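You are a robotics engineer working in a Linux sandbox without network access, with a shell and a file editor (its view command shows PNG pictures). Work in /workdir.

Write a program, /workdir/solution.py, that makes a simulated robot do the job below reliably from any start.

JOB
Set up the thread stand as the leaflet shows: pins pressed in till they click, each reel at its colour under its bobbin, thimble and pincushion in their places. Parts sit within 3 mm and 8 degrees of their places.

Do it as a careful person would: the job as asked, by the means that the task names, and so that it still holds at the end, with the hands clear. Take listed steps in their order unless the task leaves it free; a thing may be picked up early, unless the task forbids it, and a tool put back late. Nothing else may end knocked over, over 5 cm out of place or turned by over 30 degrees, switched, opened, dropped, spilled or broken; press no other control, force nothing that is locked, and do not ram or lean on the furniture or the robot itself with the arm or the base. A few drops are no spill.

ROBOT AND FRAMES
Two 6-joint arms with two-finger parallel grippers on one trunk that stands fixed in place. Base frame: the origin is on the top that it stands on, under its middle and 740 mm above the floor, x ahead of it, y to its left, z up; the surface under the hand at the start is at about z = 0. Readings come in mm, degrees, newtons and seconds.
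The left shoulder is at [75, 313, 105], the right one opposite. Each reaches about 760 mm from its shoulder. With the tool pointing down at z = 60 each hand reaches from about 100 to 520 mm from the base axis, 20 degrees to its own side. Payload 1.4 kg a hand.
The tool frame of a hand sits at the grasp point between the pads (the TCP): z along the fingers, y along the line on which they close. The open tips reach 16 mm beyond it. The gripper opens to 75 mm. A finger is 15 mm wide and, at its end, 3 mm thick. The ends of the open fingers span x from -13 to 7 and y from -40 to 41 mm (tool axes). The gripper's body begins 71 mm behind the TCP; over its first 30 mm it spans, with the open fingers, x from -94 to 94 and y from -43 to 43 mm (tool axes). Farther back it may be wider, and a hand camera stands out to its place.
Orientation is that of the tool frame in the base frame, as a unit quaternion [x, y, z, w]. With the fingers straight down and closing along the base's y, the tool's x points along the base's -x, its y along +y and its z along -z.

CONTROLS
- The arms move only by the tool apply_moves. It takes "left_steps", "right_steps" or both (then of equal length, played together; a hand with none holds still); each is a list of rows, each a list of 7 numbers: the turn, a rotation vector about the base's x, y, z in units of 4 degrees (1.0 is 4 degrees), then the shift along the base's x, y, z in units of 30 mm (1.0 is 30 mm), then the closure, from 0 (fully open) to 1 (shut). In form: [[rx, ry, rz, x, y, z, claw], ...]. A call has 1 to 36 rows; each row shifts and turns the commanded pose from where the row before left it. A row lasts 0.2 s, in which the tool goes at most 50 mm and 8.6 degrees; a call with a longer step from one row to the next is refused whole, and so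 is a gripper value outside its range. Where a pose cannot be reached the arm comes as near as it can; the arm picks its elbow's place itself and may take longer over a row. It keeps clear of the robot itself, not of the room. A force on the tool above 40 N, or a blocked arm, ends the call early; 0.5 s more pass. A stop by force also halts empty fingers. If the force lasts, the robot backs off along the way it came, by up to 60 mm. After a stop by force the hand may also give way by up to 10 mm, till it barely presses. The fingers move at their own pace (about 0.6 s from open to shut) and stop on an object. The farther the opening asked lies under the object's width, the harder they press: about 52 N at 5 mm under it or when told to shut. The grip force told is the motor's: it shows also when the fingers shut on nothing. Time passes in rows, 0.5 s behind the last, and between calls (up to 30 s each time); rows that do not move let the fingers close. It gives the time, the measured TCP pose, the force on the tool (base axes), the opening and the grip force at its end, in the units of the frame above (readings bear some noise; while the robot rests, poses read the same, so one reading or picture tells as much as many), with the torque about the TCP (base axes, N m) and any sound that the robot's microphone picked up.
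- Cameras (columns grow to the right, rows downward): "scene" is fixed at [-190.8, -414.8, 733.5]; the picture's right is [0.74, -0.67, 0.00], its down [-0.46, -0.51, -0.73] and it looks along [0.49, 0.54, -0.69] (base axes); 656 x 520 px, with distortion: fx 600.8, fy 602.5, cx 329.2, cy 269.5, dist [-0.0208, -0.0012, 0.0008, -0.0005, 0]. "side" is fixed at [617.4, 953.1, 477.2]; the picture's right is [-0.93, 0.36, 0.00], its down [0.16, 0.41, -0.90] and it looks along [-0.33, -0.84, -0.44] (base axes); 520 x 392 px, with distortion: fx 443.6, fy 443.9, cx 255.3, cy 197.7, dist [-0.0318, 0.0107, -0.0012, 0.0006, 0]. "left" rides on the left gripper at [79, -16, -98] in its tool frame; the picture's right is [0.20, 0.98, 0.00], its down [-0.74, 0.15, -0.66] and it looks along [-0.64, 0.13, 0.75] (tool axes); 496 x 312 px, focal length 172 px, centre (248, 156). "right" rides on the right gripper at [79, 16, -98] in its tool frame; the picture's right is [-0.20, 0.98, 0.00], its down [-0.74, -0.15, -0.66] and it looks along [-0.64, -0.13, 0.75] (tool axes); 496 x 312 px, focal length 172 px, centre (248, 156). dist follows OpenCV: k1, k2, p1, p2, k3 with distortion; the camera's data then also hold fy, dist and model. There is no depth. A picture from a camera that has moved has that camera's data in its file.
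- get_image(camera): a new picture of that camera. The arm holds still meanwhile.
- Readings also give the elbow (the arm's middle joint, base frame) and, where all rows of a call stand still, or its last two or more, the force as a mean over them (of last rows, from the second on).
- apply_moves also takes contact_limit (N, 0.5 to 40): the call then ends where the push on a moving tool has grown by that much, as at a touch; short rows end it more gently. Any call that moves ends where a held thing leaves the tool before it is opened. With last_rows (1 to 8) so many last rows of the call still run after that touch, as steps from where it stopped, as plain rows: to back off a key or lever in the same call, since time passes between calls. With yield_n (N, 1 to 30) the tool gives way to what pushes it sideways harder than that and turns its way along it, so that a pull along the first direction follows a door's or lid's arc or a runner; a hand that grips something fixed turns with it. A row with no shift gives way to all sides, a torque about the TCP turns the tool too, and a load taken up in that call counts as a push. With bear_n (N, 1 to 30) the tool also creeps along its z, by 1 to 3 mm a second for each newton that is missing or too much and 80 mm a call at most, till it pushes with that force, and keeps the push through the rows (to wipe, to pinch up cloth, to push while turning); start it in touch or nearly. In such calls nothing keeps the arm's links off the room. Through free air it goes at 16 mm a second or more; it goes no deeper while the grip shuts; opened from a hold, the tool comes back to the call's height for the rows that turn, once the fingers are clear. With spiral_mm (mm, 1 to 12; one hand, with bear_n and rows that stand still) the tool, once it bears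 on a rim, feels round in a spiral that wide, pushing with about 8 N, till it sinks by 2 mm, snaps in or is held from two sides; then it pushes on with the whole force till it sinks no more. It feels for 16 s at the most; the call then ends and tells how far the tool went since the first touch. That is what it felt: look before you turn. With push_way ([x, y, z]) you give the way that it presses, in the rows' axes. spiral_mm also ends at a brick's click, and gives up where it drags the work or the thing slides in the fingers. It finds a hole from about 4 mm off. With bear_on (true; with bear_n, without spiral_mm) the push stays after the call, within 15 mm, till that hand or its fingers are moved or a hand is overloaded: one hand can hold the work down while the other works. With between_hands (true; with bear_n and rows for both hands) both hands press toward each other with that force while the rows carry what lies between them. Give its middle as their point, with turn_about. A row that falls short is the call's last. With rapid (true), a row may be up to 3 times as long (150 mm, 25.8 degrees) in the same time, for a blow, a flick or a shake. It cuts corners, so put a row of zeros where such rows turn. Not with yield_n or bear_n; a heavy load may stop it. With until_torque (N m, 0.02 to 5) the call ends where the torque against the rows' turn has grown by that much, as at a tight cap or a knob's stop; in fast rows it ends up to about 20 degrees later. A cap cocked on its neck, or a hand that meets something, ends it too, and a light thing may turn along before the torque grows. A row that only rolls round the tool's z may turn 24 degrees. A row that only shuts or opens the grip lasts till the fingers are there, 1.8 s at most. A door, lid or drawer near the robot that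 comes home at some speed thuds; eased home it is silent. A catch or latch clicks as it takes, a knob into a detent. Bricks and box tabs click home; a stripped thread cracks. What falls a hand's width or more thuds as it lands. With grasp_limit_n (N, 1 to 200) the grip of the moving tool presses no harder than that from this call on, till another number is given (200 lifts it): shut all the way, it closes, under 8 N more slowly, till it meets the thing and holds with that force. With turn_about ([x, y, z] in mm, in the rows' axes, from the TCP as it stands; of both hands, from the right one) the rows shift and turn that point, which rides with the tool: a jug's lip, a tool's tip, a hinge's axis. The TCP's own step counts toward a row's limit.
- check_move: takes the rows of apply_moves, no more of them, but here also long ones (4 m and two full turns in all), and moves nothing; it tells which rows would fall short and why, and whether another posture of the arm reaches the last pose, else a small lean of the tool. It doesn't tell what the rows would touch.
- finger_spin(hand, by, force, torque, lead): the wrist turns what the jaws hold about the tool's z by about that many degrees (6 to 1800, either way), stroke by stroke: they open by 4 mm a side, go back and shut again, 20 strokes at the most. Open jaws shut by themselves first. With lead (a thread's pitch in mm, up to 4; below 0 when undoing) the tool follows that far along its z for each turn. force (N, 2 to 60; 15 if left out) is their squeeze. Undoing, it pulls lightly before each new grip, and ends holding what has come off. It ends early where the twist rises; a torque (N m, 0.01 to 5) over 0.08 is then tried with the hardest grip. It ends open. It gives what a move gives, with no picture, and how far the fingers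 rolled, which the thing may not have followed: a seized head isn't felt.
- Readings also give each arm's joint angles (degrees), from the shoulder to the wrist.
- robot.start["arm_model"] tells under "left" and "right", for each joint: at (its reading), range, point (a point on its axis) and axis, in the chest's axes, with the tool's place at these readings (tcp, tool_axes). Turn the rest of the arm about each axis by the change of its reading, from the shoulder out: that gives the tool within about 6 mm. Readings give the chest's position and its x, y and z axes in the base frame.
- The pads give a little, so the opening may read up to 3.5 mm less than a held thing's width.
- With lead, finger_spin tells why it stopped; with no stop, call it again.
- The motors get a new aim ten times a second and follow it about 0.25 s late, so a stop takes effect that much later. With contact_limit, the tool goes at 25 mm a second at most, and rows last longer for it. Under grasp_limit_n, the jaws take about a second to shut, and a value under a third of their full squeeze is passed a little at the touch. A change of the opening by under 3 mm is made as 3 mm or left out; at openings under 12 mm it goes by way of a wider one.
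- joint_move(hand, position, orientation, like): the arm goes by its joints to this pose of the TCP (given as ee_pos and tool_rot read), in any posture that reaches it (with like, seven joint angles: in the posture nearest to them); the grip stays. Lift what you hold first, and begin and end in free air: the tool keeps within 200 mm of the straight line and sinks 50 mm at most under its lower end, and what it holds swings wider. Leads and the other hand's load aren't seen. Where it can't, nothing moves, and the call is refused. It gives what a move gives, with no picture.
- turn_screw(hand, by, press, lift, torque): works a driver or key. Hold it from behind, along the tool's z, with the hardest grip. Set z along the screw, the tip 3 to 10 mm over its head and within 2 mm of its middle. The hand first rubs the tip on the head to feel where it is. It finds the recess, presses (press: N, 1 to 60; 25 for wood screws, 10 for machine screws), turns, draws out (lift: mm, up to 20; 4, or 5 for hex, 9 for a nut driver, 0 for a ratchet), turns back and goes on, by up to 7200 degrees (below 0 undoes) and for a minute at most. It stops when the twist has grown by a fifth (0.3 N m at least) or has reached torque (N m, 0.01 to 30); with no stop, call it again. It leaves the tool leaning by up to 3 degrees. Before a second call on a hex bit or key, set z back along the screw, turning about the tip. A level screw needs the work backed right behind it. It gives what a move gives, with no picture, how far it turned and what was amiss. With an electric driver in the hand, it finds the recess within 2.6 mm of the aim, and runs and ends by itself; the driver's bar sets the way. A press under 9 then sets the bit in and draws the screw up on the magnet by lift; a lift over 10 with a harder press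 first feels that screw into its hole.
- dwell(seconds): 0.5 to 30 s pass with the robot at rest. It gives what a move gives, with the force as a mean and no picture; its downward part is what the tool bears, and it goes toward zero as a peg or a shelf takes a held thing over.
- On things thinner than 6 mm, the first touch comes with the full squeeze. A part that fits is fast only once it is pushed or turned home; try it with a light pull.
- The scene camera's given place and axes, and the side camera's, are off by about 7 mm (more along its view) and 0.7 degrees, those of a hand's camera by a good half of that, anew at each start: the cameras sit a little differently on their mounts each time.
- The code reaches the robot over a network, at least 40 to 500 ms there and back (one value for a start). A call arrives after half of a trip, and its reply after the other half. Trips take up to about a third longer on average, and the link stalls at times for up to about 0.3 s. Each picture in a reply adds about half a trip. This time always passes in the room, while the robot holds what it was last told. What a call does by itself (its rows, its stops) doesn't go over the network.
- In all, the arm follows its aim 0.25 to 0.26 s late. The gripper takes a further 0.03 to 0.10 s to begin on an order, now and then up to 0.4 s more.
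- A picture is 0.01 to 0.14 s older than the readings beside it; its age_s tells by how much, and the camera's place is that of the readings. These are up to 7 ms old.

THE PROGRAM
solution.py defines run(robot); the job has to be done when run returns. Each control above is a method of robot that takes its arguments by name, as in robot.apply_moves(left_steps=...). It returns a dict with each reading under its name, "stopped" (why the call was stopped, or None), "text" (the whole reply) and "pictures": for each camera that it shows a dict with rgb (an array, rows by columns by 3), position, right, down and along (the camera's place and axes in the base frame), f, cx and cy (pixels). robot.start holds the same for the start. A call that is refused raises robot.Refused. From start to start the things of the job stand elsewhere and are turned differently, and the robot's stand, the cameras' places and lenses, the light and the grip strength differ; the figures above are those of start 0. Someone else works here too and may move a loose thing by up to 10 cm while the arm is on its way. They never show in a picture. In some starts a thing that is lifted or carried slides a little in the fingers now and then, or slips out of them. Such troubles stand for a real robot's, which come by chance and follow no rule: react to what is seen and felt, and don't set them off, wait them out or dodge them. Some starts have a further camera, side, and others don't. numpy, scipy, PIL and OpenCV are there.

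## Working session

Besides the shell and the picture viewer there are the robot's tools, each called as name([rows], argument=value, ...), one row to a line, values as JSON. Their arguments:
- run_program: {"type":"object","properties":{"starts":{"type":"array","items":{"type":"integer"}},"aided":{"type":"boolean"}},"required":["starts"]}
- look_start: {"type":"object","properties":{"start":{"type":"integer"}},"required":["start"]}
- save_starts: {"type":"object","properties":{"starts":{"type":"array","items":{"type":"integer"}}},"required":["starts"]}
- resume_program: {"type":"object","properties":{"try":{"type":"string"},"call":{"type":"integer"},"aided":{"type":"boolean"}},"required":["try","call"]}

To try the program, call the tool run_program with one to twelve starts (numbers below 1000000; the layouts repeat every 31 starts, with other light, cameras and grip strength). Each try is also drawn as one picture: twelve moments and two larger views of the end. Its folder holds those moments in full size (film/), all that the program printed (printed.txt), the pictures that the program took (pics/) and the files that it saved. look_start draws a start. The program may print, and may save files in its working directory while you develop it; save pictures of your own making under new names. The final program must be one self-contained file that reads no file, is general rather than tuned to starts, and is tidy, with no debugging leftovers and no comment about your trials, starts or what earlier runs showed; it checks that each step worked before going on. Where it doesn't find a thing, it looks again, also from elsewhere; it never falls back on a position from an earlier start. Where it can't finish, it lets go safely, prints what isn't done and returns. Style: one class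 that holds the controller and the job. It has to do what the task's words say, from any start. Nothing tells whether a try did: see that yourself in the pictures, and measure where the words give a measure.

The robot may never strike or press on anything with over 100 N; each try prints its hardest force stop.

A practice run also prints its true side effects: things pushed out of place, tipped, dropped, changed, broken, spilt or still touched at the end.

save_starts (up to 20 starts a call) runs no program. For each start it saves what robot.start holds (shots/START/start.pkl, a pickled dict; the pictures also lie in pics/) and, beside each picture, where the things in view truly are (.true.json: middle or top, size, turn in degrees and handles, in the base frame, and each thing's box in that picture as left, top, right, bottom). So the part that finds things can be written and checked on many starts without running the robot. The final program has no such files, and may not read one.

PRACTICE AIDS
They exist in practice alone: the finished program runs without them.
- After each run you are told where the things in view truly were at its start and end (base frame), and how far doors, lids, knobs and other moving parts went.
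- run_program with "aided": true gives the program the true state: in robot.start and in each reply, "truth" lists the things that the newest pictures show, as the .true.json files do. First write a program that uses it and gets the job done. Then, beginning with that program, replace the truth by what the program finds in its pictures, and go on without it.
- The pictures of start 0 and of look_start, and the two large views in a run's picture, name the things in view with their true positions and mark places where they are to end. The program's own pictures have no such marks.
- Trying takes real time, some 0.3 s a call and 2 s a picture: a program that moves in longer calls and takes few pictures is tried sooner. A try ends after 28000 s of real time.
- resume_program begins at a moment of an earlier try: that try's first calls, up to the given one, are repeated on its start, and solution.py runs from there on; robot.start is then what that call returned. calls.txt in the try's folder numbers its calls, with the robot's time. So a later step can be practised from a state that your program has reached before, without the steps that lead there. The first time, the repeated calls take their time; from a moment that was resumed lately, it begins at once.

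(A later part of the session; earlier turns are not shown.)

```bash
cd /workdir && cat src/3_vision.py
```

```text
    # ---------------------------------------------------------------- pictures

    def view_of(self, name, picture):
        """A picture with its camera's data, white-balanced on the table."""
        view = Record(name=name, focal=np.array([picture["f"], picture.get("fy", picture["f"])]),
                      centre=np.array([picture["cx"], picture["cy"]]) - 0.5,
                      lens=np.array(picture.get("dist", np.zeros(5))), maps={},
                      told=(picture["position"], np.stack([picture[k] for k in ("right", "down", "along")], 1)),
                      joints=self.arms[name].joints if name in SIDES else None)
        self.aim(view)
        image = picture["rgb"].astype(np.float32)
        tables = self.gains.setdefault(name, [])
        if len(tables) < 7:
            colours = sample(image, project(view, grid(span(40, 460, 12), span(-600, 600, 12), [0]))[None])[0]
            colours = colours[(colours.max(1) > 90) & (colours.min(1) > 0.6 * colours.max(1))]
            tables.append(np.median(colours, 0) if len(colours) > 30 else TABLE_COLOUR)
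        view.image = image * (TABLE_COLOUR / np.median(tables, 0)).astype(np.float32)
        view.size = np.array(image.shape[1::-1])
        self.mask_arms(view)
        return view

    def mask_arms(self, view):
        """Marks the pixels that the arms cover. The camera's own fingers are kept apart."""
        view.arms, view.fingers = np.zeros(view.image.shape[:2], np.uint8), {}
        corners = unit(grid([-1, 0, 1], [-1, 0, 1], [-1, 0, 1]))
        for hand, arm in self.arms.items():
            joints = self.true_joints(hand)
            place, tool = forward(hand, joints)
            parts = [project(view, place + part[::3] @ tool.T) for part in self.hand_parts(hand, arm.gap)]
            balls = self.arm_balls(hand, joints)
            if hand == view.name:
                for side in (1, -1):
                    edge = project(view, place + finger(arm.gap, side) @ tool.T)
                    view.fingers[side] = paint(np.zeros_like(view.arms), edge, margin=1)
                parts, balls = parts[2:3], balls[:5]
            for pixels in parts:
                paint(view.arms, pixels, margin=0 if hand == view.name else 5)
            for ball in balls:
                paint(view.arms, project(view, ball[:3] + corners * ball[3]), margin=3)

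    @staticmethod
    def class_map(view, label):
        """One where a pixel belongs to a colour class, minus one elsewhere."""
        if not view.maps:
            view.maps["hsv"] = cv2.split(cv2.cvtColor(view.image / 255, cv2.COLOR_RGB2HSV))
        if label not in view.maps:
            hue, saturation, value = view.maps["hsv"]
            blueness = (view.image[..., 2] - view.image[..., 0]) / (255 * value + 5)
            if label in HUES:
                low, high, least = HUES[label]
                inside = ((hue - low) % 360 < high - low) & (saturation > least) & (value > 0.12)
            elif label in ("white", "steel"):
                inside = (blueness > -0.105) & (saturation < 0.3) & (value > (0.5 if label == "white" else 0.2))
            elif label == "table":
                inside = (blueness < -0.09) & (saturation < 0.36) & (value > 0.3)
            elif label == "dark":
                inside = (value < 0.42) & (blueness > -0.3)
            else:
                inside = value < 0.68 * cv2.blur(value, (15, 15))
            view.maps[label] = np.where(inside, 1, -1).astype(np.float32)
        return view.maps[label]

    def clear_of(self, view, thing, foot, axis, owners, solids):
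        """One where nothing is expected between the camera and a thing, zero elsewhere."""
        hidden, middle = view.arms.copy(), foot + axis * thing.height / 2
        if view.fingers:
            place, tool = view.tool
            gap, local, eye = self.arms[view.name].gap, (middle - place) @ tool, (view.place - place) @ tool
            for side, mask in view.fingers.items():
                if max(side * local[1], side * eye[1]) > gap / 2 - 1:
                    hidden |= mask
            load = self.arms[view.name].load
            if load and load is not thing:
                for _, _, pixels in self.outline(view, load, *self.pose_of(load)):
                    paint(hidden, pixels, margin=3)
        steps = span(0.02, 1.4, 0.02)
        line = view.place + steps[:, None] * (middle - view.place)
        apart = prism_distance(line[:, None], solids, flat=True)
        near = prism_distance(line[:, None], solids).min(0) < thing.height / 2 + thing.radius + 12
        ahead = steps[apart.argmin(0)] < 0.99
        for k in np.flatnonzero(near & ahead & (solids[:, 7] > min(foot[2], middle[2]) + 2)):
            inside = apart[np.searchsorted(steps, 0.995), k] < 0
            if owners[k] is not thing and not (inside and solids[k, 7] < middle[2]):
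                paint(hidden, project(view, prism_corners(solids[k])), margin=1)
        return (1 - hidden).astype(np.float32)

    @staticmethod
    def outline(view, thing, foot, axis):
        """A thing's parts from the farthest to the nearest: class, points on its rings, their pixels."""
        angles = np.arange(32) * np.pi / 16
        circle = 1.003 * np.c_[np.cos(angles), np.sin(angles)] @ across(axis)
        parts = []
        for label, rings in SHAPES[thing.kind]:
            points = np.concatenate([foot + axis * z + circle * radius for radius, z in rings])
            parts.append((thing.colour if label == "own" else label, points, project(view, points)))
        return parts

    def locate(self, view, thing, foot, axis, reach, clear):
        """Slides a thing's colour template over the picture, by up to reach pixels."""
        parts = self.outline(view, thing, foot, axis)
        pixels = np.concatenate([p for _, _, p in parts])
        if not np.isfinite(pixels).all() or np.ptp(pixels, axis=0).max() > 250:
            return Record(foot=foot, quality=0.0, visible=0.0)
        corner = np.floor(pixels.min(0)) - 4
        size = (np.ceil(pixels.max(0)) + 5 - corner).astype(int)
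        canvas = np.zeros(size[::-1] * 3, np.uint8)
        for k, (_, _, outline) in enumerate(parts):
            paint(canvas, (outline - corner) * 3 + 1, k + 1)
        body = (canvas > 0).astype(np.uint8)
        ring = cv2.dilate(body, np.ones((21, 21), np.uint8)) - cv2.dilate(body, np.ones((7, 7), np.uint8))
        labels = list(dict.fromkeys(label for label, _, _ in parts if label and label != "dull"))
        regions = [(label, 0.7 / len(labels), np.isin(canvas, [k + 1 for k, p in enumerate(parts) if p[0] == label]))
                   for label in labels] + [(labels[-1 if thing.kind == "pincushion" else 0], -0.3, ring)]
        reach = int(np.ceil(reach))
        shift = np.c_[np.eye(2), reach - corner]

        def crop(image):
            return cv2.warpAffine(image, shift, tuple(map(int, size + 2 * reach)), flags=cv2.INTER_NEAREST)

        clear, score, visible = crop(clear), 0, 0
        for label, weight, region in regions:
            template = cv2.resize(region.astype(np.float32), tuple(map(int, size)), interpolation=cv2.INTER_AREA)
            template /= max(template.sum(), 1e-3)
            score = score + weight * cv2.matchTemplate(crop(self.class_map(view, label)) * clear, template,
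                                                       cv2.TM_CCORR)
            visible = visible + abs(weight) * cv2.matchTemplate(clear, template, cv2.TM_CCORR)
        offsets = grid(*[np.arange(-reach, reach + 1)] * 2)[:, ::-1]
        quality = ((score + 0.03) / (visible + 0.06)).ravel()
        best = np.argmax(quality - 0.05 * (length(offsets) / reach) ** 2)
        middle = foot + axis * thing.height / 2
        depth = (middle - view.place) @ view.axes[:, 2]
        moved = view.place + ray(view, project(view, middle) + offsets[best]) * depth - middle
        return Record(foot=foot + moved, quality=quality[best], visible=min(visible.ravel()[best], 1.0),
                      expected=visible[reach, reach])

    def contour(self, view, thing, foot, axis, clear):
        """Points on a thing's visible edges, with the edges' normals in the picture."""
        points, normals, covers = [], [], []
        for _, rings, pixels in self.outline(view, thing, foot, axis)[::-1]:
            if not np.isfinite(pixels).all():
                continue
            hull = cv2.convexHull(pixels.astype(np.float32), returnPoints=False)[:, 0]
            loop = np.r_[hull, hull[0]]
            sides = np.diff(pixels[loop], axis=0)
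            arc = np.r_[0, np.cumsum(length(sides))]
            at = np.linspace(0, arc[-1], int(np.clip(arc[-1] / 2.5, 12, 48)), endpoint=False)
            side = np.clip(np.searchsorted(arc, at, "right") - 1, 0, len(sides) - 1)
            share = (at - arc[side]) / np.maximum(length(sides[side]), 1e-6)
            edge = rings[loop[side]] + share[:, None] * (rings[loop[side + 1]] - rings[loop[side]])
            outward, where = unit(sides[:, ::-1] * [1, -1]), project(view, edge)
            keep = np.ones(len(at), bool)
            for normal, level in covers:
                keep &= (where @ normal.T - level).max(1) > 1.0
            probes = where[:, None] + outward[side][:, None] * np.array([-1.0, 0, 1.5])[:, None]
            keep &= sample(clear, probes).min(1) > 0.5
            points.append(edge[keep])
            normals.append(outward[side][keep])
            covers.append((outward, (outward * pixels[hull]).sum(1)))
        return (np.concatenate(points), np.concatenate(normals)) if points else (np.zeros((0, 3)), np.zeros((0, 2)))

    @staticmethod
    def trace(view, pixels, normals, reach):
        """The strongest change of colour near each pixel, along its normal: its offset and its strength."""
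        steps = np.arange(-reach - 1, reach + 1.01, 0.5)
        profile = sample(view.image, pixels[:, None] + normals[:, None] * steps[:, None])
        change = length(profile[:, 2:] - profile[:, :-2])
        peaks = (change[:, 1:-1] >= change[:, :-2]) & (change[:, 1:-1] >= change[:, 2:])
        best = np.argmax(peaks * np.sqrt(change[:, 1:-1]) * np.exp(-0.5 * (steps[2:-2] / reach) ** 2), 1)
        rows = np.arange(len(pixels))
        before, peak, after = (change[rows, best + k] for k in range(3))
        offset = steps[2 + best] + np.clip(0.25 * (after - before) / np.maximum(2 * peak - before - after, 1e-3),
                                           -0.25, 0.25)
        return offset, np.clip((peak - 4) / 14, 0, 1) * peaks[rows, best]

    def fit(self, view, thing, foot, axis, clear, slack, pivot):
        """Fits a thing's edges. Each row of slack is a likely shift and turn about the pivot."""
        def posed(amounts):
            twist = amounts @ slack
            return pivot + twist[:3] + spin(twist[3:]) @ (foot - pivot), spin(twist[3:]) @ axis

        amounts = np.zeros(len(slack))
        for reach in (2.5, 1.5, 1.5):
            points, normals = self.contour(view, thing, *posed(amounts), clear)
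            if len(points) < 7:
                return None
            pixels = project(view, points)
            offset, strength = self.trace(view, pixels, normals, reach)
            nudged = points + 0.01 * (slack[:, None, :3] + np.cross(slack[:, None, 3:], points - pivot))
            slope = ((project(view, nudged) - pixels) * normals).sum(-1).T / 0.01
            step, noise = np.zeros(len(slack)), 0.3 * np.sqrt(max(len(points) / 14, 1))
            for width in (reach, 0.8, 0.5, 0.5):
                weight = strength / (1 + ((offset - slope @ step) / width) ** 2) / noise ** 2
                scatter = np.linalg.inv(slope.T * weight @ slope + np.eye(len(slack)))
                step = scatter @ (slope.T * weight @ offset - amounts)
            amounts = amounts + step
        foot, axis = posed(amounts)
        lever = slack[:, :3] + np.cross(slack[:, 3:], foot + axis * thing.height / 2 - pivot)
        return Record(foot=foot, axis=axis, scatter=lever.T @ scatter @ lever, amounts=amounts,
                      support=np.mean(strength * (np.abs(offset - slope @ step) < 0.7)))

    def measure(self, view, thing, foot, axis, reach, room):
        """Looks for a standing thing near an expected pose; gives how well it matched and the fit, if any."""
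        clear = self.clear_of(view, thing, foot, axis, *room)
        match = self.locate(view, thing, foot, axis, reach, clear)
        if match.visible < 0.4 or match.quality < 0.45:
            return match, None
        middle = match.foot + axis * thing.height / 2
        sight = middle - view.place
        slack = np.zeros((5, 6))
        slack[:2, :3], slack[2, :3] = across(unit(sight)) * length(sight) * 4 / view.focal[0], 0.06 * sight
        slack[3:, 3:] = across(axis) * DEG
        fit = self.fit(view, thing, match.foot, axis, clear, slack, middle)
        return match, fit if fit and fit.support > 0.35 and abs(fit.amounts[2]) < 4 else None

    def sighting_of(self, view, thing, fit):
        return self.sighting(view, thing.frame, thing.foot + thing.axis * thing.height / 2,
                             fit.foot + fit.axis * thing.height / 2, fit.scatter,
                             0.25 if thing.frame is self.stand and not thing.done else 0.45, thing)

    def see(self, view):
        """Corrects the filter by the known things in a picture and looks for those that are missing."""
        prior, sightings, tried, absent, kept = (self.state.copy(), self.spread.copy()), [], {}, {}, []
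        for _ in range(3):
            room, count = self.solids(), len(sightings)
            for k, thing in enumerate(self.things):
                if not thing.frame.known or thing.hand or any(s.thing is thing for s in sightings):
                    continue
                local, slope = self.predict(view, thing.frame, thing.foot + thing.axis * thing.height / 2)
                pixel = project(view, self.middle_of(thing))
                scale = view.focal[0] / max(local[2], 1)
                if not (np.abs(pixel - view.size / 2) < view.size / 2).all() or scale * thing.radius < 1.6:
                    continue
                lateral = np.c_[np.eye(2), -local[:2] / local[2]] @ slope
                doubt = 3 * np.sqrt(np.linalg.eigvalsh(lateral @ self.spread @ lateral.T)[-1]) + 2
                if doubt > min({"hole": 14, "pin": 22}.get(thing.kind, 120), 0.6 * tried.get(k, np.inf)):
                    continue
                tried[k] = doubt
                match, fit = self.measure(view, thing, *self.pose_of(thing), min(doubt * scale + 1, 70), room)
                absent[k] = match.visible > 0 and match.expected > 0.7 and match.quality < 0.3
                if fit:
                    sightings.append(self.sighting_of(view, thing, fit))
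            if len(sightings) == count:
                break
            self.state, self.spread = prior[0].copy(), prior[1].copy()
            kept = self.correct(view, sightings)
        view.seen = [sighting.thing for sighting in kept]
        for k in tried:
            thing = self.things[k]
            if thing in view.seen:
                thing.sightings, thing.misses = thing.sightings + 1, 0
            elif absent[k] or any(s.thing is thing for s in sightings):
                thing.misses += 1
        self.discover(view)

    def discover(self, view):
        """Looks all over a picture for loose things whose place is unknown or in doubt."""
        wanted = [t for t in self.parts if t.frame is t.own and not t.hand and (t.misses or not t.frame.known)]
        if not wanted or not self.leaflet.known:
            return
        owners, solids = room = self.solids(wanted)
        covered = view.arms.copy()
        for solid in solids:
            paint(covered, project(view, prism_corners(solid)), margin=2)
        for mask in view.fingers.values():
            covered |= mask
        table = self.class_map(view, "table") > 0
        for thing in wanted:
            label = thing.colour or {"pincushion": "red", "thimble": "steel"}.get(thing.kind, "brass")
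            rivals = [t for t in self.parts if (t.colour or "red") == label and t.kind not in ("pin", "thimble")]
            blobs = ((self.class_map(view, label) > 0) & (covered == 0)).astype(np.uint8)
            _, _, stats, centres = cv2.connectedComponentsWithStats(blobs)
            best = None
            for stat, centre in zip(stats[1:], centres[1:]):
                foot = at_height(view, centre, thing.height * 0.6) * [1, 1, 0]
                scale = view.focal[0] / max((foot - view.place) @ view.axes[:, 2], 1)
                if not (-160 < foot[0] < 800 and abs(foot[1]) < 850 and scale * thing.radius > 2.5
                        and 0.1 < stat[4] / (scale ** 2 * 2 * thing.radius * thing.height) < 6):
                    continue
                around = project(view, foot + unit(grid([-1, 0, 1], [-1, 0, 1], [0])) * (thing.radius + 22))[None]
                if sample(table.astype(np.float32), around).mean() < 0.3:
                    continue
                reach = scale * thing.radius + 2
                match, fit = self.measure(view, thing, foot, UP, reach, room)
                if not fit or match.quality < 0.6 or match.visible < 0.7:
                    continue
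                others = [self.locate(view, rival, at_height(view, centre, rival.height * 0.6) * [1, 1, 0], UP, reach,
                                      1 - view.arms.astype(np.float32)) for rival in rivals if rival is not thing]
                fit.score = match.quality + fit.support
                if all(other.quality < match.quality for other in others) and (not best or fit.score > best.score):
                    best = fit
            if best:
                thing.foot, thing.axis, thing.sightings, thing.misses = np.zeros(3), UP, 1, 0
                place = at_height(view, project(view, best.foot + UP * thing.height / 2), thing.height / 2)
                self.set_frame(thing.own, [place[0], place[1], 0], [40, 40, DEG])
                self.correct(view, [self.sighting_of(view, thing, best)])
                view.seen.append(thing)
                for _, _, pixels in self.outline(view, thing, *self.pose_of(thing)):
                    paint(covered, pixels, margin=3)

    def search(self, views, pattern, low, high, yaws):
        """The pose (x, y, yaw) at which a pattern of (class, weight, points) matches the views best."""
        cell, origin = 3.0, np.array(low) - 330.0
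        cells = grid(*(np.arange(a, b + 330, cell) for a, b in zip(origin, high)))
        shape = tuple(np.round((cells[-1] - origin) / cell).astype(int) + 1)
        layers = []
        for label, weight, points in pattern:
            layer = np.zeros(shape, np.float32)
            for view in views:
                if points[0][2] not in view.levels:
                    view.levels[points[0][2]] = project(view, np.c_[cells, np.full(len(cells), points[0][2])])
                votes = self.class_map(view, label) * view.clear
                if label not in ("wood", "dark", "table"):
                    votes = cv2.dilate(np.maximum(votes, 0), np.ones((3, 3)))
                layer += sample(votes, view.levels[points[0][2]].reshape(*shape, 2))
            layers.append((layer * weight / len(points) / len(views), np.array(points, float)[:, :2]))

        def scores(places, yaw, blurred):
            total = 0
            for layer, (_, points) in zip(blurred, layers):
                index = np.round((places[:, None] + points @ turn(2, yaw)[:2, :2].T - origin) / cell).astype(int)
                total = total + layer[index[..., 0], index[..., 1]].sum(1)
            return total

        def best_of(places, angles, blurred):
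            table = np.array([scores(places, yaw, blurred) for yaw in angles])
            return sorted(((row.max(), *places[row.argmax()], yaw) for row, yaw in zip(table, angles)), reverse=True)

        rough = best_of(grid(span(low[0], high[0], 12), span(low[1], high[1], 12)), yaws,
                        [cv2.blur(layer, (5, 5)) for layer, _ in layers])
        sharp = [cv2.blur(layer, (2, 2)) for layer, _ in layers]
        score, *pose = max(best_of(grid(x + span(-12, 12, 2), y + span(-12, 12, 2)), yaw + span(-4, 4, 1) * DEG,
                                   sharp)[0] for _, x, y, yaw in rough[:10])
        return score, np.array(pose)

    def find_furniture(self, views, frames):
        """Finds the leaflet, the stand or the pins' holder by their colours and shapes."""
        def patch(label, weight, aside, heights):
            return [(label, weight / len(heights),
                     grid([b * np.sin(LEAFLET_LEAN)], -span(*aside, 25), [round(b * np.cos(LEAFLET_LEAN))]))
                    for b in heights]

        def border(half_x, half_y, z):
            return np.r_[grid(span(-half_x, half_x, 25), [-half_y, half_y], [z]),
                         grid([-half_x, half_x], span(-half_y, half_y, 25), [z])]

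        for frame in frames:
            owners, solids = self.solids()
            for view in views:
                hidden, view.levels = view.arms.copy(), {}
                for mask in view.fingers.values():
                    hidden |= mask
                for owner, solid in zip(owners, solids):
                    if owner is None or owner is self.stand and frame is not owner:
                        paint(hidden, project(view, prism_corners(solid)), margin=3)
                view.clear = (1 - hidden).astype(np.float32)
            if frame is self.stand:
                pattern = [("wood", 1, border(129, 67, 4)), ("wood", 1, border(129, 67, 24)),
                           ("wood", 1, border(129, 30, 48) + [0, 37, 0]), ("wood", -0.7, border(165, 105, 24))]
                pattern += [(c, 0.25, [dot // 1]) for c, dot in zip(COLOURS, DOTS)]
                _, pose = self.search(views, pattern, (100, -420), (560, 420), np.arange(0, 360, 5) * DEG)
                self.set_frame(frame, pose, [10, 10, 3 * DEG])
            elif frame is self.holder:
                pins = [pin.foot for pin in self.pins if pin.frame is frame and not pin.hand]
                pattern = [("dark", 1, border(70, 40, 20)), ("dark", 1, border(70, 40, 4)),
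                           ("dark", -1, border(100, 70, 20))]
                pattern += [("brass", len(pins) / 9, np.array(pins) * [1, 1, 0] + UP * z) for z in (24, 48, 72) if pins]
                _, pose = self.search(views, pattern, (60, -650), (680, 450), np.arange(0, 360, 5) * DEG)
                self.set_frame(frame, pose, [5, 5, 2.5 * DEG])
            else:
                pattern = (patch("wood", 2, (62, 188), (34, 64, 95)) + patch("wood", 1, (-65, 15), (34, 64))
                           + patch("wood", 0.4, (-175, -135), (190,)) + patch("wood", -1, (-90, 200), (10, 125))
                           + patch("table", -1, (-195, 195), (10, 125, 285)))
                _, pose = self.search(views, pattern, (280, -480), (780, 480), np.arange(-80, 81, 4) * DEG)
                self.set_frame(frame, pose, [10, 10, 3 * DEG])

    def calibrate_camera(self, view):
        """Finds where a hand's camera sits on its mount from the tips of the open fingers."""
        arm, grey = self.arms[view.name], view.image.mean(-1)
        place, tool = view.tool
        sightings = []
        for side in (-1, 1):
            nominal = tip = np.array([7, side * (arm.gap / 2 + 1.45), 16.0])
            for half in (16, 7, 7):
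                z, y = np.mgrid[half:-half - 0.01:-0.25, -half:half + 0.01:0.25]
                patch = sample(grey, project(view, place + (tip + np.stack([0 * y, y, z], -1)) @ tool.T))
                ground, black = np.percentile(patch, [70, 2])
                cover = np.clip((ground - patch) / max(ground - black, 1), 0, 1)
                _, blobs = cv2.connectedComponents((cover > 0.5).astype(np.uint8))
                own = blobs == 1 + np.argmax(np.bincount(blobs[-1], minlength=2)[1:])
                own = cv2.dilate(own.astype(np.uint8), np.ones((9, 9), np.uint8))
                width = np.clip((cover - 0.15) / 0.7, 0, 1) * own
                row = np.argmax(width.sum(1) > 4.8)
                if row == 0 or ground < 100:
                    return
                end = np.interp(4.8, width.sum(1)[row - 1:row + 1], z[row - 1:row + 1, 0])
                tip = tip + [0, np.average(y, weights=width * (z > end - 3)), end]
            if np.std(patch[own == 0]) > 14:
                return
            seen = place + tool @ tip
            sightings.append(self.sighting(view, None, nominal, seen, np.outer(*[seen - view.place] * 2), 0.4))
        arm.tips_seen += len(self.correct(view, sightings)) == 2
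```

```bash
cd /workdir && cat src/5_job.py src/6_work.py src/dev.py mk.py lib/ed.py lib/dev.py tmp/x2.py tmp/x3.py
```

```text
    # ---------------------------------------------------------------- finding everything

    def park(self, hand):
        goal = np.radians([75 * SIDES[hand], -33, 20, -10, 0, 0])
        return np.abs(self.true_joints(hand) - goal).max() < 6 * DEG or self.travel(hand, goal)

    def fixed_views(self):
        return [self.view_of(name, self.robot.get_image(camera=name)["pictures"][name]) for name in self.cameras]

    def survey(self):
        """Finds the furniture with the fixed cameras, then looks around with both hands."""
        views = [self.view_of(name, self.robot.start["pictures"][name]) for name in self.cameras]
        for hand in SIDES:
            self.get_in_step(hand)
            self.look(hand)
            start = self.true_joints(hand)
            self.drive(hand, np.linspace(start, start - [0, 22 * DEG, 0, 0, 0, 0], 9)[1:])
            self.travel(hand, np.radians([0, -33, 20, -10, 0, 0]))
        views += self.fixed_views()
        for hand in SIDES:
            self.park(hand)
        views += self.fixed_views()
        self.find_furniture(views, [self.stand, self.leaflet])
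        for view in views[::-1]:
            self.see(view)
        for view in views:
            self.aim(view)
        self.find_furniture(views, [self.holder])
        for hand in SIDES:
            for bearing, out, yaw, tilt in LOOKOUTS:
                self.look_from(hand, bearing * SIDES[hand] * DEG, out, yaw * SIDES[hand] * DEG, tilt * DEG)
            self.park(hand)
        for view in self.fixed_views():
            self.see(view)

    def look_from(self, hand, bearing, out, yaw, tilt):
        for height in (185, 170, 155):
            place = shoulder(hand) + [out * np.cos(bearing), out * np.sin(bearing), height]
            joints = inverse(hand, place, attitude(bearing + yaw, tilt))
            if self.leeway(hand, joints) > 2 * DEG:
                if self.clearance(hand, joints[None], FULL_GAP, self.solids()[1]) > 25 and self.travel(hand, joints):
                    self.look(hand)
                return

    # ---------------------------------------------------------------- taking and placing

    def see_load(self, view, thing):
        """Measures how the held thing sits in the fingers."""
        place, tool = view.tool
        foot, axis = self.pose_of(thing)
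        clear = self.clear_of(view, thing, foot, axis, *self.solids())
        slack = np.diag([1, 0.6, 1, DEG, 1.5 * DEG, DEG]) @ np.kron(np.eye(2), tool.T)
        fit = self.fit(view, thing, foot, axis, clear, slack, place)
        self.note("load", fit and (fit.amounts, fit.support))
        if fit and fit.support > 0.3:
            thing.foot, thing.axis = (fit.foot - place) @ tool, fit.axis @ tool

    def plan(self, thing, target, rise):
        """The hand, tool axes and hold with which to take a thing so that it can be set down at a target."""
        holds, options = self.holds(thing), []
        gap = GRIPS[thing.kind][0] + 16
        for hand in SIDES:
            take, tools = self.stances(hand, thing, holds, self.pose_of(thing)[0], self.lift(thing), gap)
            if np.isfinite(take).any():
                give = self.stances(hand, thing, holds, target, rise, gap - 4)[0]
                cost = take + (give.min(1) + ((TILTS - 10 * DEG) / (25 * DEG)) ** 2)[:, None]
                i, j = np.unravel_index(cost.argmin(), cost.shape)
                options.append(Record(cost=cost[i, j], hand=hand, tool=tools[i, j], hold=holds[1][i], gap=gap))
        return min(options, key=lambda option: option.cost, default=None)

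    @staticmethod
    def lift(thing):
        return max(thing.height - GRIPS[thing.kind][1] + 12, 28)

    def take(self, thing, plan):
        hand, tool, arm = plan.hand, plan.tool, self.arms[plan.hand]

        def above(rise):
            return self.pose_of(thing)[0] - tool @ plan.hold + rise * UP

        self.park(next(name for name in SIDES if name != hand))
        self.set_gap(hand, plan.gap)
        if not self.travel(hand, inverse(hand, above(self.lift(thing)), tool)):
            return False
        for rise in (self.lift(thing), self.lift(thing) - 8, 0, 0):
            self.glide(hand, above(rise), tool)
            miss = self.trim(hand, plan.hold, above(rise), tool, 1.0)
            view = self.look(hand)
            self.note("take", rise, miss, thing in view.seen, above(rise) - self.tool_pose(hand)[0])
        self.set_gap(hand, 0)
        foot, axis = self.pose_of(thing)
        place, tool = self.tool_pose(hand)
        thing.hand, thing.foot, thing.axis, arm.load = hand, (foot - place) @ tool, axis @ tool, thing
        self.note("shut", arm.gap, self.reply[f"{hand}_grip_force"], thing.foot, thing.axis)
        thing.foot[1], thing.axis = 0, unit(thing.axis * [1, 0, 1])
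        self.look(hand)
        self.glide(hand, place + self.lift(thing) * UP, tool, 3)
        self.look(hand)
        return True

    def upright(self, thing, tool):
        """The tool axes nearest to the given ones with which the held thing is upright."""
        lean = np.cross(tool @ thing.axis, UP)
        return spin(unit(lean) * np.arctan2(length(lean), (tool @ thing.axis)[2])) @ tool

    def carry(self, thing, seat, rise):
        hand = thing.hand
        holds = self.upright(thing, self.tool_pose(hand)[1])[None], thing.foot[None]
        cost, tools = self.stances(hand, thing, holds, self.in_frame(self.stand, seat), rise, self.arms[hand].gap + 12)
        tool = tools[0, cost.argmin()]
        place = self.in_frame(self.stand, seat) + rise * UP - tool @ thing.foot
        self.travel(hand, inverse(hand, place, tool))
        self.look(hand)
        return tool

    def hover(self, thing, seat, rise, tool, tolerance):
        hand = thing.hand
        tool = self.upright(thing, tool)
        place = self.in_frame(self.stand, seat) + rise * UP - tool @ thing.foot
        self.glide(hand, place, tool, 3)
        miss = self.trim(hand, thing.foot, place, tool, tolerance)
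        self.look(hand)
        off = self.pose_of(thing)[0] - self.in_frame(self.stand, seat)
        self.note("hover", rise, miss, off, self.pose_of(thing)[1] / DEG)
        return off

    def note(self, *words):
        pass


def run(robot):
    ThreadStandJob(robot).work()


import pickle, time, traceback, os
np.set_printoptions(precision=2, suppress=True, linewidth=200)
class Spy:
    def __init__(s, robot): s.r, s.n, s.start, s.Refused, s.truth, s.log = robot, 0, robot.start, robot.Refused, None, []
    def __getattr__(s, name):
        def call(**k):
            s.n += 1
            t = time.time(); r = getattr(s.r, name)(**k); r['real'] = time.time() - t
            if name == 'get_image' and r.get('truth'): s.truth = r['truth']
            s.log.append((s.n, name, k, {a: b for a, b in r.items() if a != 'pictures'}))
            return r
        return call
class Dev(ThreadStandJob):
    def __init__(s, robot):
        s.out = open('notes.txt', 'w'); s.snaps = open('snaps.pkl', 'wb'); s.t0 = time.time()
        super().__init__(Spy(robot))
    def note(s, *w):
        f = lambda a: '%.2f' % a if isinstance(a, float) else '(' + ' '.join(map(f, a)) + ')' if isinstance(a, tuple) else str(a)
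        print('#%d' % s.robot.n, *map(f, w), file=s.out, flush=True)
    def dump(s): return {k: v for k, v in s.__dict__.items() if k not in ('robot', 'out', 'snaps', 'reply')}
    def view_of(s, name, picture):
        pickle.dump((s.robot.n, name, {k: v for k, v in picture.items() if k != 'rgb'}, s.dump(), s.robot.truth), s.snaps)
        return super().view_of(name, picture)
    def drive(s, hand, path, touching=False, **o):
        ok = super().drive(hand, path, touching, **o)
        if not ok: s.note('DRIVE', s.reply['stopped'], [x[:200] for x in s.reply['text'].split('\n') if 'reach' in x])
        return ok
    def travel(s, hand, goal):
        ok = super().travel(hand, goal)
        if not ok: s.note('NO TRAVEL', hand, goal / DEG)
        return ok
    def restore(s, path, call):
        with open(path, 'rb') as f:
            while True:
                n, _, _, d, _ = pickle.load(f)
                if n == call: break
        s.__dict__.update(d); s.robot.n = n; s.t0 = time.time()
    def go(s):
        try: s.main()
        except Exception: print(traceback.format_exc()[-900:])
        s.note('real', time.time() - s.t0, 'cpu', time.process_time())
        pickle.dump((s.robot.log, s.dump()), open('log.pkl', 'wb')); s.snaps.close()
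    def main(s): s.work()
def run(robot): Dev(robot).go()
import sys,glob
s=''.join(open(f).read() for f in sorted(glob.glob('/workdir/src/[0-9]*.py')))
for a in sys.argv[1:]: s+=open(a).read()
compile(s,'s','exec');open('/workdir/solution.py','w').write(s)
def sub(f,a,b):
    f='/workdir/src/'+[n for n in sorted(__import__('os').listdir('/workdir/src')) if n.startswith(str(f))][0]
    s=open(f).read();assert s.count(a)==1,(f,s.count(a),a);open(f,'w').write(s.replace(a,b))
def between(f,a,b,new):
    f='/workdir/src/'+[n for n in sorted(__import__('os').listdir('/workdir/src')) if n.startswith(str(f))][0]
    s=open(f).read();i=s.index(a);j=s.index(b,i+len(a)) if b else len(s);open(f,'w').write(s[:i]+new+s[j:])
import sys,glob,pickle,json,time,os
sys.path[:0]=['/workdir/lib','/workdir/tmp']
def source(): return ''.join(open(f).read() for f in sorted(glob.glob('/workdir/src/[0-9]*.py')))
open('/workdir/tmp/sol.py','w').write(source())
from sol import *
from cam import show
from tr import truth
np.set_printoptions(precision=2,suppress=True,linewidth=170)
def poly(im,px,s,col,o=(0,0)):
    px=px[np.isfinite(px[:,0])]
    if len(px)>2: cv2.polylines(im,[np.round(cv2.convexHull(((px-o+.5)*s-.5).astype(np.float32))*16).astype(np.int32)],True,col,1,cv2.LINE_AA,4)
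def draw(J,v,s=1,box=None,solids=True):
    im=np.clip(v.image,0,255).astype(np.uint8);m=v.arms.copy()
    for f in v.fingers.values(): m|=f
    o=np.array(box[:2] if box else (0,0))
    if box: im=im[box[1]:box[3],box[0]:box[2]];m=m[box[1]:box[3],box[0]:box[2]]
    im=cv2.resize(im,None,fx=s,fy=s,interpolation=cv2.INTER_CUBIC);m=cv2.resize(m,im.shape[1::-1],interpolation=cv2.INTER_NEAREST)
    cv2.drawContours(im,cv2.findContours(m,cv2.RETR_LIST,cv2.CHAIN_APPROX_NONE)[0],-1,(255,128,0),1)
    if solids:
      for ow,so in zip(*J.solids(J.parts)): poly(im,project(v,prism_corners(so)),s,(0,200,255),o)
    for t in J.things:
        if t.frame.known or t.hand:
            seen=any(t is u for u in getattr(v,'seen',[]))
            for _,_,px in J.outline(v,t,*J.pose_of(t)): poly(im,px,s,(0,255,0) if seen else (255,0,255) if t.hand else (255,0,0),o)
    return im
def tname(t): return {'reel':f'{t.colour} cotton reel','bobbin':f'{t.colour} wound bobbin','pincushion':'red pincushion','thimble':'steel thimble'}.get(t.kind)
def rundir(n): return sorted(glob.glob(f'/workdir/runs/{n}*'))[-1] if isinstance(n,str) else sorted(glob.glob(f'/workdir/runs/{n:03d}_*'))[-1]
def snaps(run,calls=None,names=None):
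    d=rundir(run)
    files=sorted([f for f in glob.glob(d+'/pics/*.png') if not os.path.basename(f).startswith('000_')],key=lambda f:int(os.path.basename(f).split('_')[0]))
    gi=[int(l.split()[0]) for l in open(d+'/calls.txt') if 'get_image' in l];fmap=dict(zip(gi[::-1],files[::-1]))
    with open(d+'/snaps.pkl','rb') as f:
        while True:
            try: n,name,pic,st,tr=pickle.load(f)
            except Exception: return
            if calls is not None and n not in calls or names and name not in names: continue
            fn=fmap.get(n,'') if n else f'{d}/pics/000_{name}.png'
            if not os.path.exists(fn): continue
            pic['rgb']=cv2.imread(fn)[...,::-1].copy()
            J=ThreadStandJob.__new__(ThreadStandJob);J.__dict__=st;J.n=n;J.truth=tr
            J.robot=Record(get_image=lambda camera,p=pic:{'pictures':{camera:p}},n=n)
            yield J,name,pic
def logof(run): return pickle.load(open(rundir(run)+'/log.pkl','rb'))
def heard(s): return s.reply.get('heard')
def let_go(s,t,seat,rise):
    h=t.hand;a=s.arms[h]
    s.set_gap(h,a.gap+13);t.hand=None;a.load=None;t.frame,t.foot,t.axis,t.done=s.stand,seat,UP,True
    s.look(h);p,R=s.tool_pose(h);s.glide(h,p+rise*UP,R);v=s.look(h);s.note('placed',t.name,t in v.seen)
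def main(s):
    s.restore('/workdir/runs/010_start9/snaps.pkl',65) if 0 else s.survey()
    offs=[(0,0),(1.5,0),(0,-2.5),(-2.5,2),(0,0),(0,0)]
    for k in range(6):
        t=s.pins[k];seat=HOLES[k]-13.5*UP
        plan=s.plan(t,s.in_frame(s.stand,seat),24);h=plan.hand;s.note('plan',plan.cost,h,plan.tool[2])
        s.take(t,plan)
        tool=s.carry(t,seat,24);a=s.arms[h]
        for rise in (22,16): s.hover(t,seat+[*offs[k],0],rise,tool,.6)
        t0=s.reply['time_s']
        r=s.reply=s.take_readings(s.robot.apply_moves(**{h+'_steps':[[0]*6+[1]]*3},bear_n=20,spiral_mm=5,push_way=[0,0,-1]))
        s.note('SPIRAL',r['time_s']-t0,s.pose_of(t)[0]-s.in_frame(s.stand,seat),s.pose_of(t)[1]/DEG,r[h+'_ft_force'],r['stopped'],heard(s),[x for x in r['text'].split('\n') if not x.startswith(('left','right','chest','time','truth'))])
        s.look(h);a.command=a.joints+a.bias
        r=s.reply=s.take_readings(s.robot.dwell(seconds=.5));s.note('after',r[h+'_ft_force'],s.pose_of(t)[0]-s.in_frame(s.stand,seat))
        s.get_in_step(h);s.note('step',s.pose_of(t)[0]-s.in_frame(s.stand,seat))
        let_go(s,t,seat,45)
    for t,seat,top in [(s.reels[0],HOLES[0]+1.5*UP,64),(s.reels[3],HOLES[3]+1.5*UP,64),(s.bobbins[0],HOLES[0]+43.5*UP,22),(s.bobbins[3],HOLES[3]+43.5*UP,22),(s.cushion,RECESS,10),(s.thimble,PEG,14)]:
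        if not t.frame.known: s.note('unknown',t.name);continue
        plan=s.plan(t,s.in_frame(s.stand,seat),top+10);h=plan.hand;s.note('plan',t.name,plan.cost,h,plan.tool[2])
        s.take(t,plan)
        tool=s.carry(t,seat,top+10);a=s.arms[h]
        for rise in (top+8,top+3): s.hover(t,seat,rise,tool,.6)
        for rise in [top-6,*np.linspace(top-6,1,4)[1:]]:
            tool=s.upright(t,tool)
            s.glide(h,s.in_frame(s.stand,seat)+rise*UP-tool@t.foot,tool,3,touching=True);s.look(h)
            s.note('down',rise,s.pose_of(t)[0]-s.in_frame(s.stand,seat),s.reply[h+'_ft_force'],heard(s))
        let_go(s,t,seat,top+10)
Dev.main=main
def main(s):
    s.restore('/workdir/runs/011_start9/snaps.pkl',128)
    t=s.pins[1];seat=HOLES[1]-14*UP;h=t.hand;a=s.arms[h];tool=s.tool_pose(h)[1]
    s.hover(t,seat,17,tool,.6);s.look(h)
    rng=np.random.default_rng(1);tool=s.upright(t,tool)
    off=lambda:s.pose_of(t)[0]-s.in_frame(s.stand,seat)
    for trial in range(16):
        d=np.r_[unit(rng.normal(size=2))*(0,1.2,1.8,2.5)[trial%4],0];pre=(2.5,4.5)[trial//4%2]
        c=s.in_frame(s.stand,seat)+d-tool@t.foot
        s.glide(h,c+17*UP,tool,2);s.trim(h,t.foot,c+17*UP,tool,.7);o0=off()
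        s.glide(h,c+(14-pre)*UP,tool,1.5,touching=True);log=[(off(),s.reply[h+'_ft_force'][2])]
        for k in range(7):
            if off()[2]<12.3: break
            an=(k+np.arange(1,13)/12)*2*np.pi;r=.6+.6*(an/2/np.pi%4)
            P=c+np.c_[r*np.cos(an),r*np.sin(an),0*an+14-pre]
            s.drive(h,inverse(h,P,tool),touching=True);log.append((off(),s.reply[h+'_ft_force'][2]))
        s.note(trial,d[:2],pre,'hover',o0,'loops',len(log)-1,'z',np.array([l[0][2] for l in log]),'f',np.array([l[1] for l in log]),'end',off()[:2])
        p,R=s.tool_pose(h);s.glide(h,p+(18-off()[2])*UP,R,2,touching=True)
        if trial%4==3: s.look(h)
Dev.main=main
```

View /workdir/start0/pics/000_scene.png

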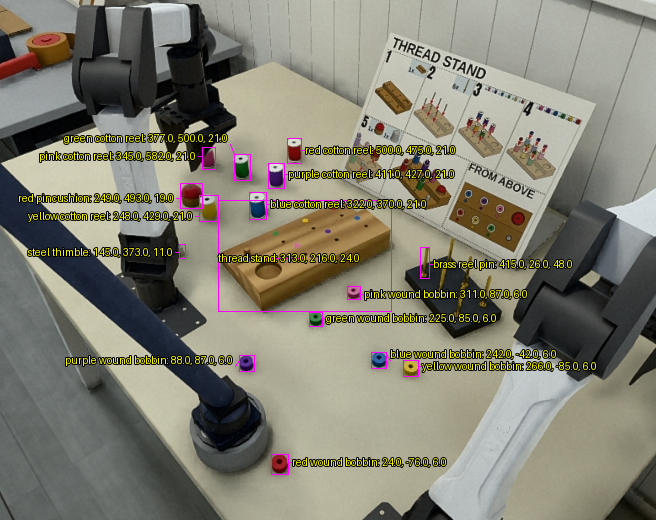

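```bash
cd /workdir && ls runs runs/011_start9 && cat runs/011_start9/notes.txt | cut -c1-260 | grep -v load | head -150; cat tmp/sv.py; cat tmp/tr.py; cat tmp/t1.py
```

```text
runs:
003_start0
004_start16
004_start4
004_start6
005_start6
006_start12
007_start12
008_start12
009_start4
010_start9
011_start9
012_start9

runs/011_start9:
calls.txt
film
film.png
log.pkl
notes.txt
pics
printed.txt
snaps.pkl
solution.py
#65 plan 0.00 right [-0.17  0.   -0.98]
#70 take 45 0.71 True [-1.    0.68  1.9 ]
#72 take 37 0.75 True [ 0.1  -0.57 -0.31]
#75 take 0 0.96 True [1.12 0.35 0.61]
#78 take 0 0.32 True [-0.07  0.19  0.17]
#79 shut 4.30 58.20 [ 7.58  0.05 62.38] [-0.17  0.   -0.99]
#87 hover 22 0.48 [ 0.35 -0.1  21.41] [-0.08  0.1  57.3 ]
#89 hover 16 0.39 [-0.89 -0.03 16.71] [ 0.53  0.29 57.29]
#90 SPIRAL 16.60 [ 1.26  1.57 -0.07] [ 0.62 -1.58 57.27] [0.1, 0.4, -0.1] stopped in row 3 (right hand): it sank and bears again, or is held from two sides; the commanded pose is now the measured one snap ['the right tool went since the first touch: [1.9, -0.3
#92 after [-0.6, -0.7, 0.0] [ 1.59  1.33 -0.1 ]
#93 step [1.53 1.63 0.14]
#97 placed pin 1 False
#97 plan 0.00 right [-0.17  0.   -0.98]
#101 take 45 0.32 True [-0.62 -0.33 -0.74]
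#103 take 37 0.80 True [0.58 0.87 0.28]
#105 take 0 0.60 True [ 0.39 -0.26 -1.13]
#107 take 0 0.66 True [-0.28 -0.43  0.04]
#108 shut 3.90 58.20 [ 8.03 -0.3  62.6 ] [-0.17  0.   -0.98]
#120 hover 22 0.55 [ 0.34 -0.95 21.82] [-0.33 -0.2  57.29]
#128 hover 16 0.52 [ 0.17  0.22 15.46] [ 0.21 -0.35 57.29]
#129 SPIRAL 18.20 [ 0.35  2.05 12.32] [ 0.11 -0.75 57.29] [-1.5, -1.5, 8.2] None None ['the right tool went since the first touch: [1.9, 1.7, -0.2]']
#131 after [-0.7, -0.4, 9.0] [-1.3   0.13 12.39]
#132 step [-1.61 -0.15 12.94]
#136 placed pin 2 False
#136 plan 0.00 right [-0.17  0.   -0.98]
#142 take 45 0.74 True [-0.84 -0.12 -0.44]
#146 take 37 0.75 True [-0.79  0.24  0.61]
#149 take 0 0.63 True [ 0.48 -0.39 -0.25]
#151 take 0 0.52 True [-0.43 -0.12 -0.14]
#152 shut 4.30 57.50 [ 8.08 -0.42 62.62] [-0.17 -0.   -0.98]
#164 hover 22 0.46 [-0.44 -0.67 21.94] [ 0.03  0.19 57.3 ]
#168 hover 16 0.24 [-0.02 -0.71 15.97] [ 0.04  0.02 57.3 ]
#169 SPIRAL 18.10 [ 4.67  7.07 13.37] [ 0.57 -2.84 57.22] [-1.1, 0.1, 8.8] None None ['the right tool went since the first touch: [1.8, -1.9, -0.2]']
#171 after [-1.4, 0.9, 9.6] [ 3.54  7.62 13.38]
#172 step [ 2.    8.44 14.02]
#176 placed pin 3 False
#176 plan 0.00 right [-0.17  0.   -0.98]
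#180 take 45 0.72 True [-0.63 -0.08  1.06]
#182 take 37 0.49 True [-0.73  0.02  0.1 ]
#184 take 0 0.99 True [0.26 0.16 1.63]
#189 take 0 0.90 True [-0.18  0.13 -0.72]
#190 shut 4.30 57.80 [ 8.41  0.22 63.35] [-0.18 -0.   -0.98]
#199 hover 22 0.55 [ 0.69  0.15 21.73] [-0.49  0.34 57.29]
#206 hover 16 0.56 [ 1.18 -0.23 16.54] [-0.78 -0.3  57.29]
#207 SPIRAL 18.00 [ 7.5  -0.74 14.17] [-1.95 -0.43 57.26] [-2.0, -1.9, 8.8] None None ['the right tool went since the first touch: [1.7, 1.8, -0.2]']
#209 after [-2.1, -1.2, 8.0] [ 7.86 -0.53 15.06]
#210 step [ 7.27 -0.71 15.88]
#214 placed pin 4 False
#214 plan 0.00 right [-0.17  0.   -0.98]
#220 take 45 0.60 True [-0.5   0.7   0.29]
#222 take 37 0.44 True [ 0.27 -0.08 -0.3 ]
#226 take 0 0.58 True [ 0.71 -0.46  0.63]
#228 take 0 0.94 True [ 0.37 -0.58 -0.78]
#229 shut 4.30 58.00 [ 7.23 -0.14 63.56] [-0.17 -0.   -0.99]
#237 hover 22 0.43 [ 0.02 -0.35 21.46] [ 0.22  0.45 57.29]
#239 hover 16 0.35 [-0.37 -0.21 15.92] [ 0.1   0.31 57.29]
#240 SPIRAL 18.70 [0.4  1.16 3.94] [-4.29 -1.5  57.12] [1.0, -2.4, 7.3] None None ['the right tool went since the first touch: [-3.7, -1.0, -4.6]']
#242 after [0.4, -2.1, 6.0] [1.72 0.04 4.11]
#243 step [2.05 0.49 4.57]
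#247 placed pin 5 False
#247 plan 0.00 right [-0.17  0.   -0.98]
#253 take 45 0.56 True [-0.84 -0.49 -0.32]
#257 take 37 0.60 True [-0.56  0.17  0.14]
#265 take 0 1.23 True [ 0.54 -0.77  1.71]
#272 take 0 0.58 True [ 0.22 -0.02 -0.46]
#273 shut 4.30 57.80 [ 7.28 -0.11 62.58] [-0.17  0.01 -0.99]
#287 hover 22 1.17 [ 0.25  0.14 23.05] [-0.47 -0.44 57.29]
#289 hover 16 0.49 [-1.42  0.05 15.65] [ 0.87  0.77 57.28]
#290 SPIRAL 8.70 [ 0.83  1.1  -0.36] [-0.22  1.64 57.27] [-0.4, 0.1, -1.1] stopped in row 3 (right hand): it sank and bears again, or is held from two sides; the commanded pose is now the measured one snap ['the right tool went since the first touch: [1.3, 1.5
#292 after [0.2, -0.3, 0.6] [ 0.43  0.05 -0.46]
#293 step [ 0.71 -0.11 -0.47]
#297 placed pin 6 True
#297 plan red reel 0.01 right [-0.17  0.   -0.98]
#303 take 35 0.72 True [-1.17  0.26  3.62]
#306 take 27 0.52 True [-0.62  0.01  1.08]
#312 take 0 0.55 True [-0.18  1.21  1.39]
#314 take 0 0.52 True [ 0.15  0.24 -0.39]
#315 shut 28.10 57.80 [ 2.73  0.06 36.53] [-0.17  0.   -0.98]
#328 hover 72 1.25 [ 0.75  0.5  74.1 ] [-0.59 -0.66 57.29]
#331 hover 67 0.44 [ 0.55 -0.4  67.49] [ 0.05 -0.25 57.3 ]
#333 down 58 [ 0.75  0.55 58.29] [1.6, 0.8, -0.1] None
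#335 down 39.00 [ 0.19  0.78 39.65] [2.9, 1.0, 0.4] None
#337 down 20.00 [ 0.46  0.79 21.16] [0.7, 2.6, 0.4] None
#339 down 1.00 [0.76 0.65 0.14] [1.1, 0.5, 0.7] None
#343 placed red reel True
#343 plan blue reel 0.00 right [-0.17  0.   -0.98]
#347 take 35 0.35 True [0.27 1.77 1.8 ]
#349 take 27 0.50 True [ 0.33  0.08 -0.59]
#352 take 0 0.60 True [0.04 0.83 2.28]
#354 take 0 0.56 True [-0.08  0.63  0.8 ]
#355 shut 28.10 57.80 [ 3.64  0.12 36.68] [-0.17  0.   -0.98]
#365 hover 72 0.57 [ 0.36 -0.01 72.7 ] [-0.52 -0.28 57.29]
#372 hover 67 0.23 [ 0.06  0.32 67.52] [-0.21 -0.25 57.29]
#374 down 58 [-0.79 -0.03 57.4 ] [0.5, -0.2, 0.7] None
#376 down 39.00 [-1.31  0.21 39.03] [1.5, 0.9, 0.9] None
#378 down 20.00 [-0.67  0.5  20.72] [1.4, 1.0, 0.2] None
#380 down 1.00 [-0.26  0.79  8.15] [1.0, -0.9, 3.1] None
#384 placed blue reel False
#384 plan red bobbin 0.81 right [-0.09  0.   -1.  ]
#388 DRIVE None time_s: 738.1
left_ee_pos: [95.1, 437.5, 199.4]
left_tool_rot: [-0.594, 0.783, 0.114, 0.146]
left_ft_force: [0.3, 0.0, 0.6]
left_moment: [0.02, 0.02, 0.01]
left_finger_gap: 74.9
left_grip_force: 0.1
l
#395 take 28 1.41 True [-1.58 -1.64 -1.14]
#396 DRIVE None time_s: 746.0
left_ee_pos: [95.1, 437.5, 199.4]
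left_tool_rot: [-0.594, 0.783, 0.114, 0.146]
left_ft_force: [-0.5, -0.1, 0.0]
left_moment: [0.03, 0.03, 0.01]
left_finger_gap: 74.9
left_grip_force: 0.1
#397 DRIVE None time_s: 747.0
left_ee_pos: [95.1, 437.5, 199.4]
left_tool_rot: [-0.594, 0.783, 0.114, 0.146]
left_ft_force: [-0.8, 0.1, 0.2]
left_moment: [0.0, -0.01, -0.01]
left_finger_gap: 74.9
left_grip_force: 0.0
#398 take 20 5.10 True [-1.5  -2.03 -9.13]
#399 DRIVE None time_s: 748.3
left_ee_pos: [95.1, 437.5, 199.4]
left_tool_rot: [-0.594, 0.783, 0.114, 0.146]
left_ft_force: [0.2, -0.4, 0.0]
left_moment: [-0.04, -0.01, -0.03]
left_finger_gap: 74.9
left_grip_force: 0
#400 DRIVE None time_s: 749.2
left_ee_pos: [95.1, 437.5, 199.4]
left_tool_rot: [-0.594, 0.783, 0.114, 0.146]
left_ft_force: [0.3, 0.0, 0.6]
left_moment: [0.01, 0.0, 0.02]
left_finger_gap: 74.9
left_grip_force: 0.0
le
#401 take 0 14.78 True [ -1.5   -2.15 -29.13]
#402 DRIVE None time_s: 750.5
left_ee_pos: [95.1, 437.5, 199.4]
left_tool_rot: [-0.594, 0.783, 0.114, 0.146]
left_ft_force: [-0.7, -1.3, 1.2]
left_moment: [0.02, 0.0, 0.01]
left_finger_gap: 74.9
left_grip_force: 0.1

#403 DRIVE None time_s: 751.4
left_ee_pos: [95.1, 437.5, 199.4]
left_tool_rot: [-0.594, 0.783, 0.114, 0.146]
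"sv.py run calls [scale x0 y0 x1 y1] [raw]"
import sys;sys.path[:0]=['/workdir/lib']
from dev import *
a=sys.argv;raw='raw' in a;a=[x for x in a if x!='raw'];calls=list(map(int,a[2].split(',')));s=float(a[3]) if len(a)>3 else 1;box=list(map(int,a[4:8])) or None
ims=[];R=[]
for J,name,pic in snaps(a[1],calls):
    v=J.look(name);ims.append(draw(J,v,s,box,not box))
    im=pic['rgb'][box[1]:box[3],box[0]:box[2]] if box else pic['rgb'];R.append(cv2.resize(im,None,fx=s,fy=s,interpolation=cv2.INTER_CUBIC))
cols=max(1,min(len(ims),int(1600//ims[0].shape[1])))
show('a',R+ims if raw else ims,cols)
import json,glob,pickle,numpy as np
def truth(i):
    d={}
    for f in glob.glob(f'/workdir/shots/{i}/pics/*.true.json'):
        for t in json.load(open(f))['things']:
            d[(t['name'],tuple(t['centre']))]=t
    return list(d.values())
if __name__=='__main__':
  names={}
  for i in range(40):
    T=truth(i)
    s=pickle.load(open(f'/workdir/shots/{i}/start.pkl','rb'))
    st=[t for t in T if t['name']=='thread stand'][0]
    pins=[t['centre'][:2] for t in T if 'pin' in t['name'].split()]
    print(i,len(T),st['centre'],st['yaw'],st['size'],pins,list(s['pictures'])[3:],s['pictures']['scene']['position'])
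    for t in T: names.setdefault(t['name'],[]).append(t['centre']+t['size'])
  for n,v in names.items():
    v=np.array(v);print(n,len(v),v.min(0),v.max(0))
import sys;sys.path[:0]=['/workdir/lib']
from dev import *
ims=[]
for i in map(int,sys.argv[1:]):
    s=pickle.load(open(f'/workdir/shots/{i}/start.pkl','rb'));t0=time.time()
    J=ThreadStandJob(Record(start=s));T={t['name']:t for t in truth(i)}
    V=[J.view_of(n,s['pictures'][n]) for n in J.cameras]
    J.find_furniture(V,[J.stand,J.leaflet,J.holder]);t1=time.time()
    st=T['thread stand'];e0=J.state[J.stand.slot]-[*st['centre'][:2],st['yaw']*DEG]
    for v in V: J.see(v)
    for h in SIDES:
        v=J.view_of(h,s['pictures'][h]);J.calibrate_camera(v);J.mask_arms(v);J.see(v);V.append(v)
    for v in V: J.aim(v)
    bad=[(t.name,int(length(J.pose_of(t)[0][:2]-T[tname(t)]['centre'][:2]))) for t in J.parts[6:] if t.frame.known and tname(t) in T]
    pe=min(length(J.pose_of(p)[0][:2]-T['brass reel pin']['centre'][:2]) for p in J.pins) if 'brass reel pin' in T else -1
    print(i,'stand',e0[:2].round(),round((e0[2]/DEG+180)%360-180),'pin',round(pe),'leaf',(J.state[J.leaflet.slot]/[1,1,DEG]).round(),'n',len(bad),[b for b in bad if b[1]>25],[a.tips_seen for a in J.arms.values()],[len(v.seen) for v in V],'%.1f %.1f'%(t1-t0,time.time()-t1))
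    ims+=[draw(J,V[0])]
    if len(sys.argv)<4: ims+=[draw(J,v,1.3) for v in V[1:]]
show('a',ims[:6],2 if len(sys.argv)<4 else 3)
```

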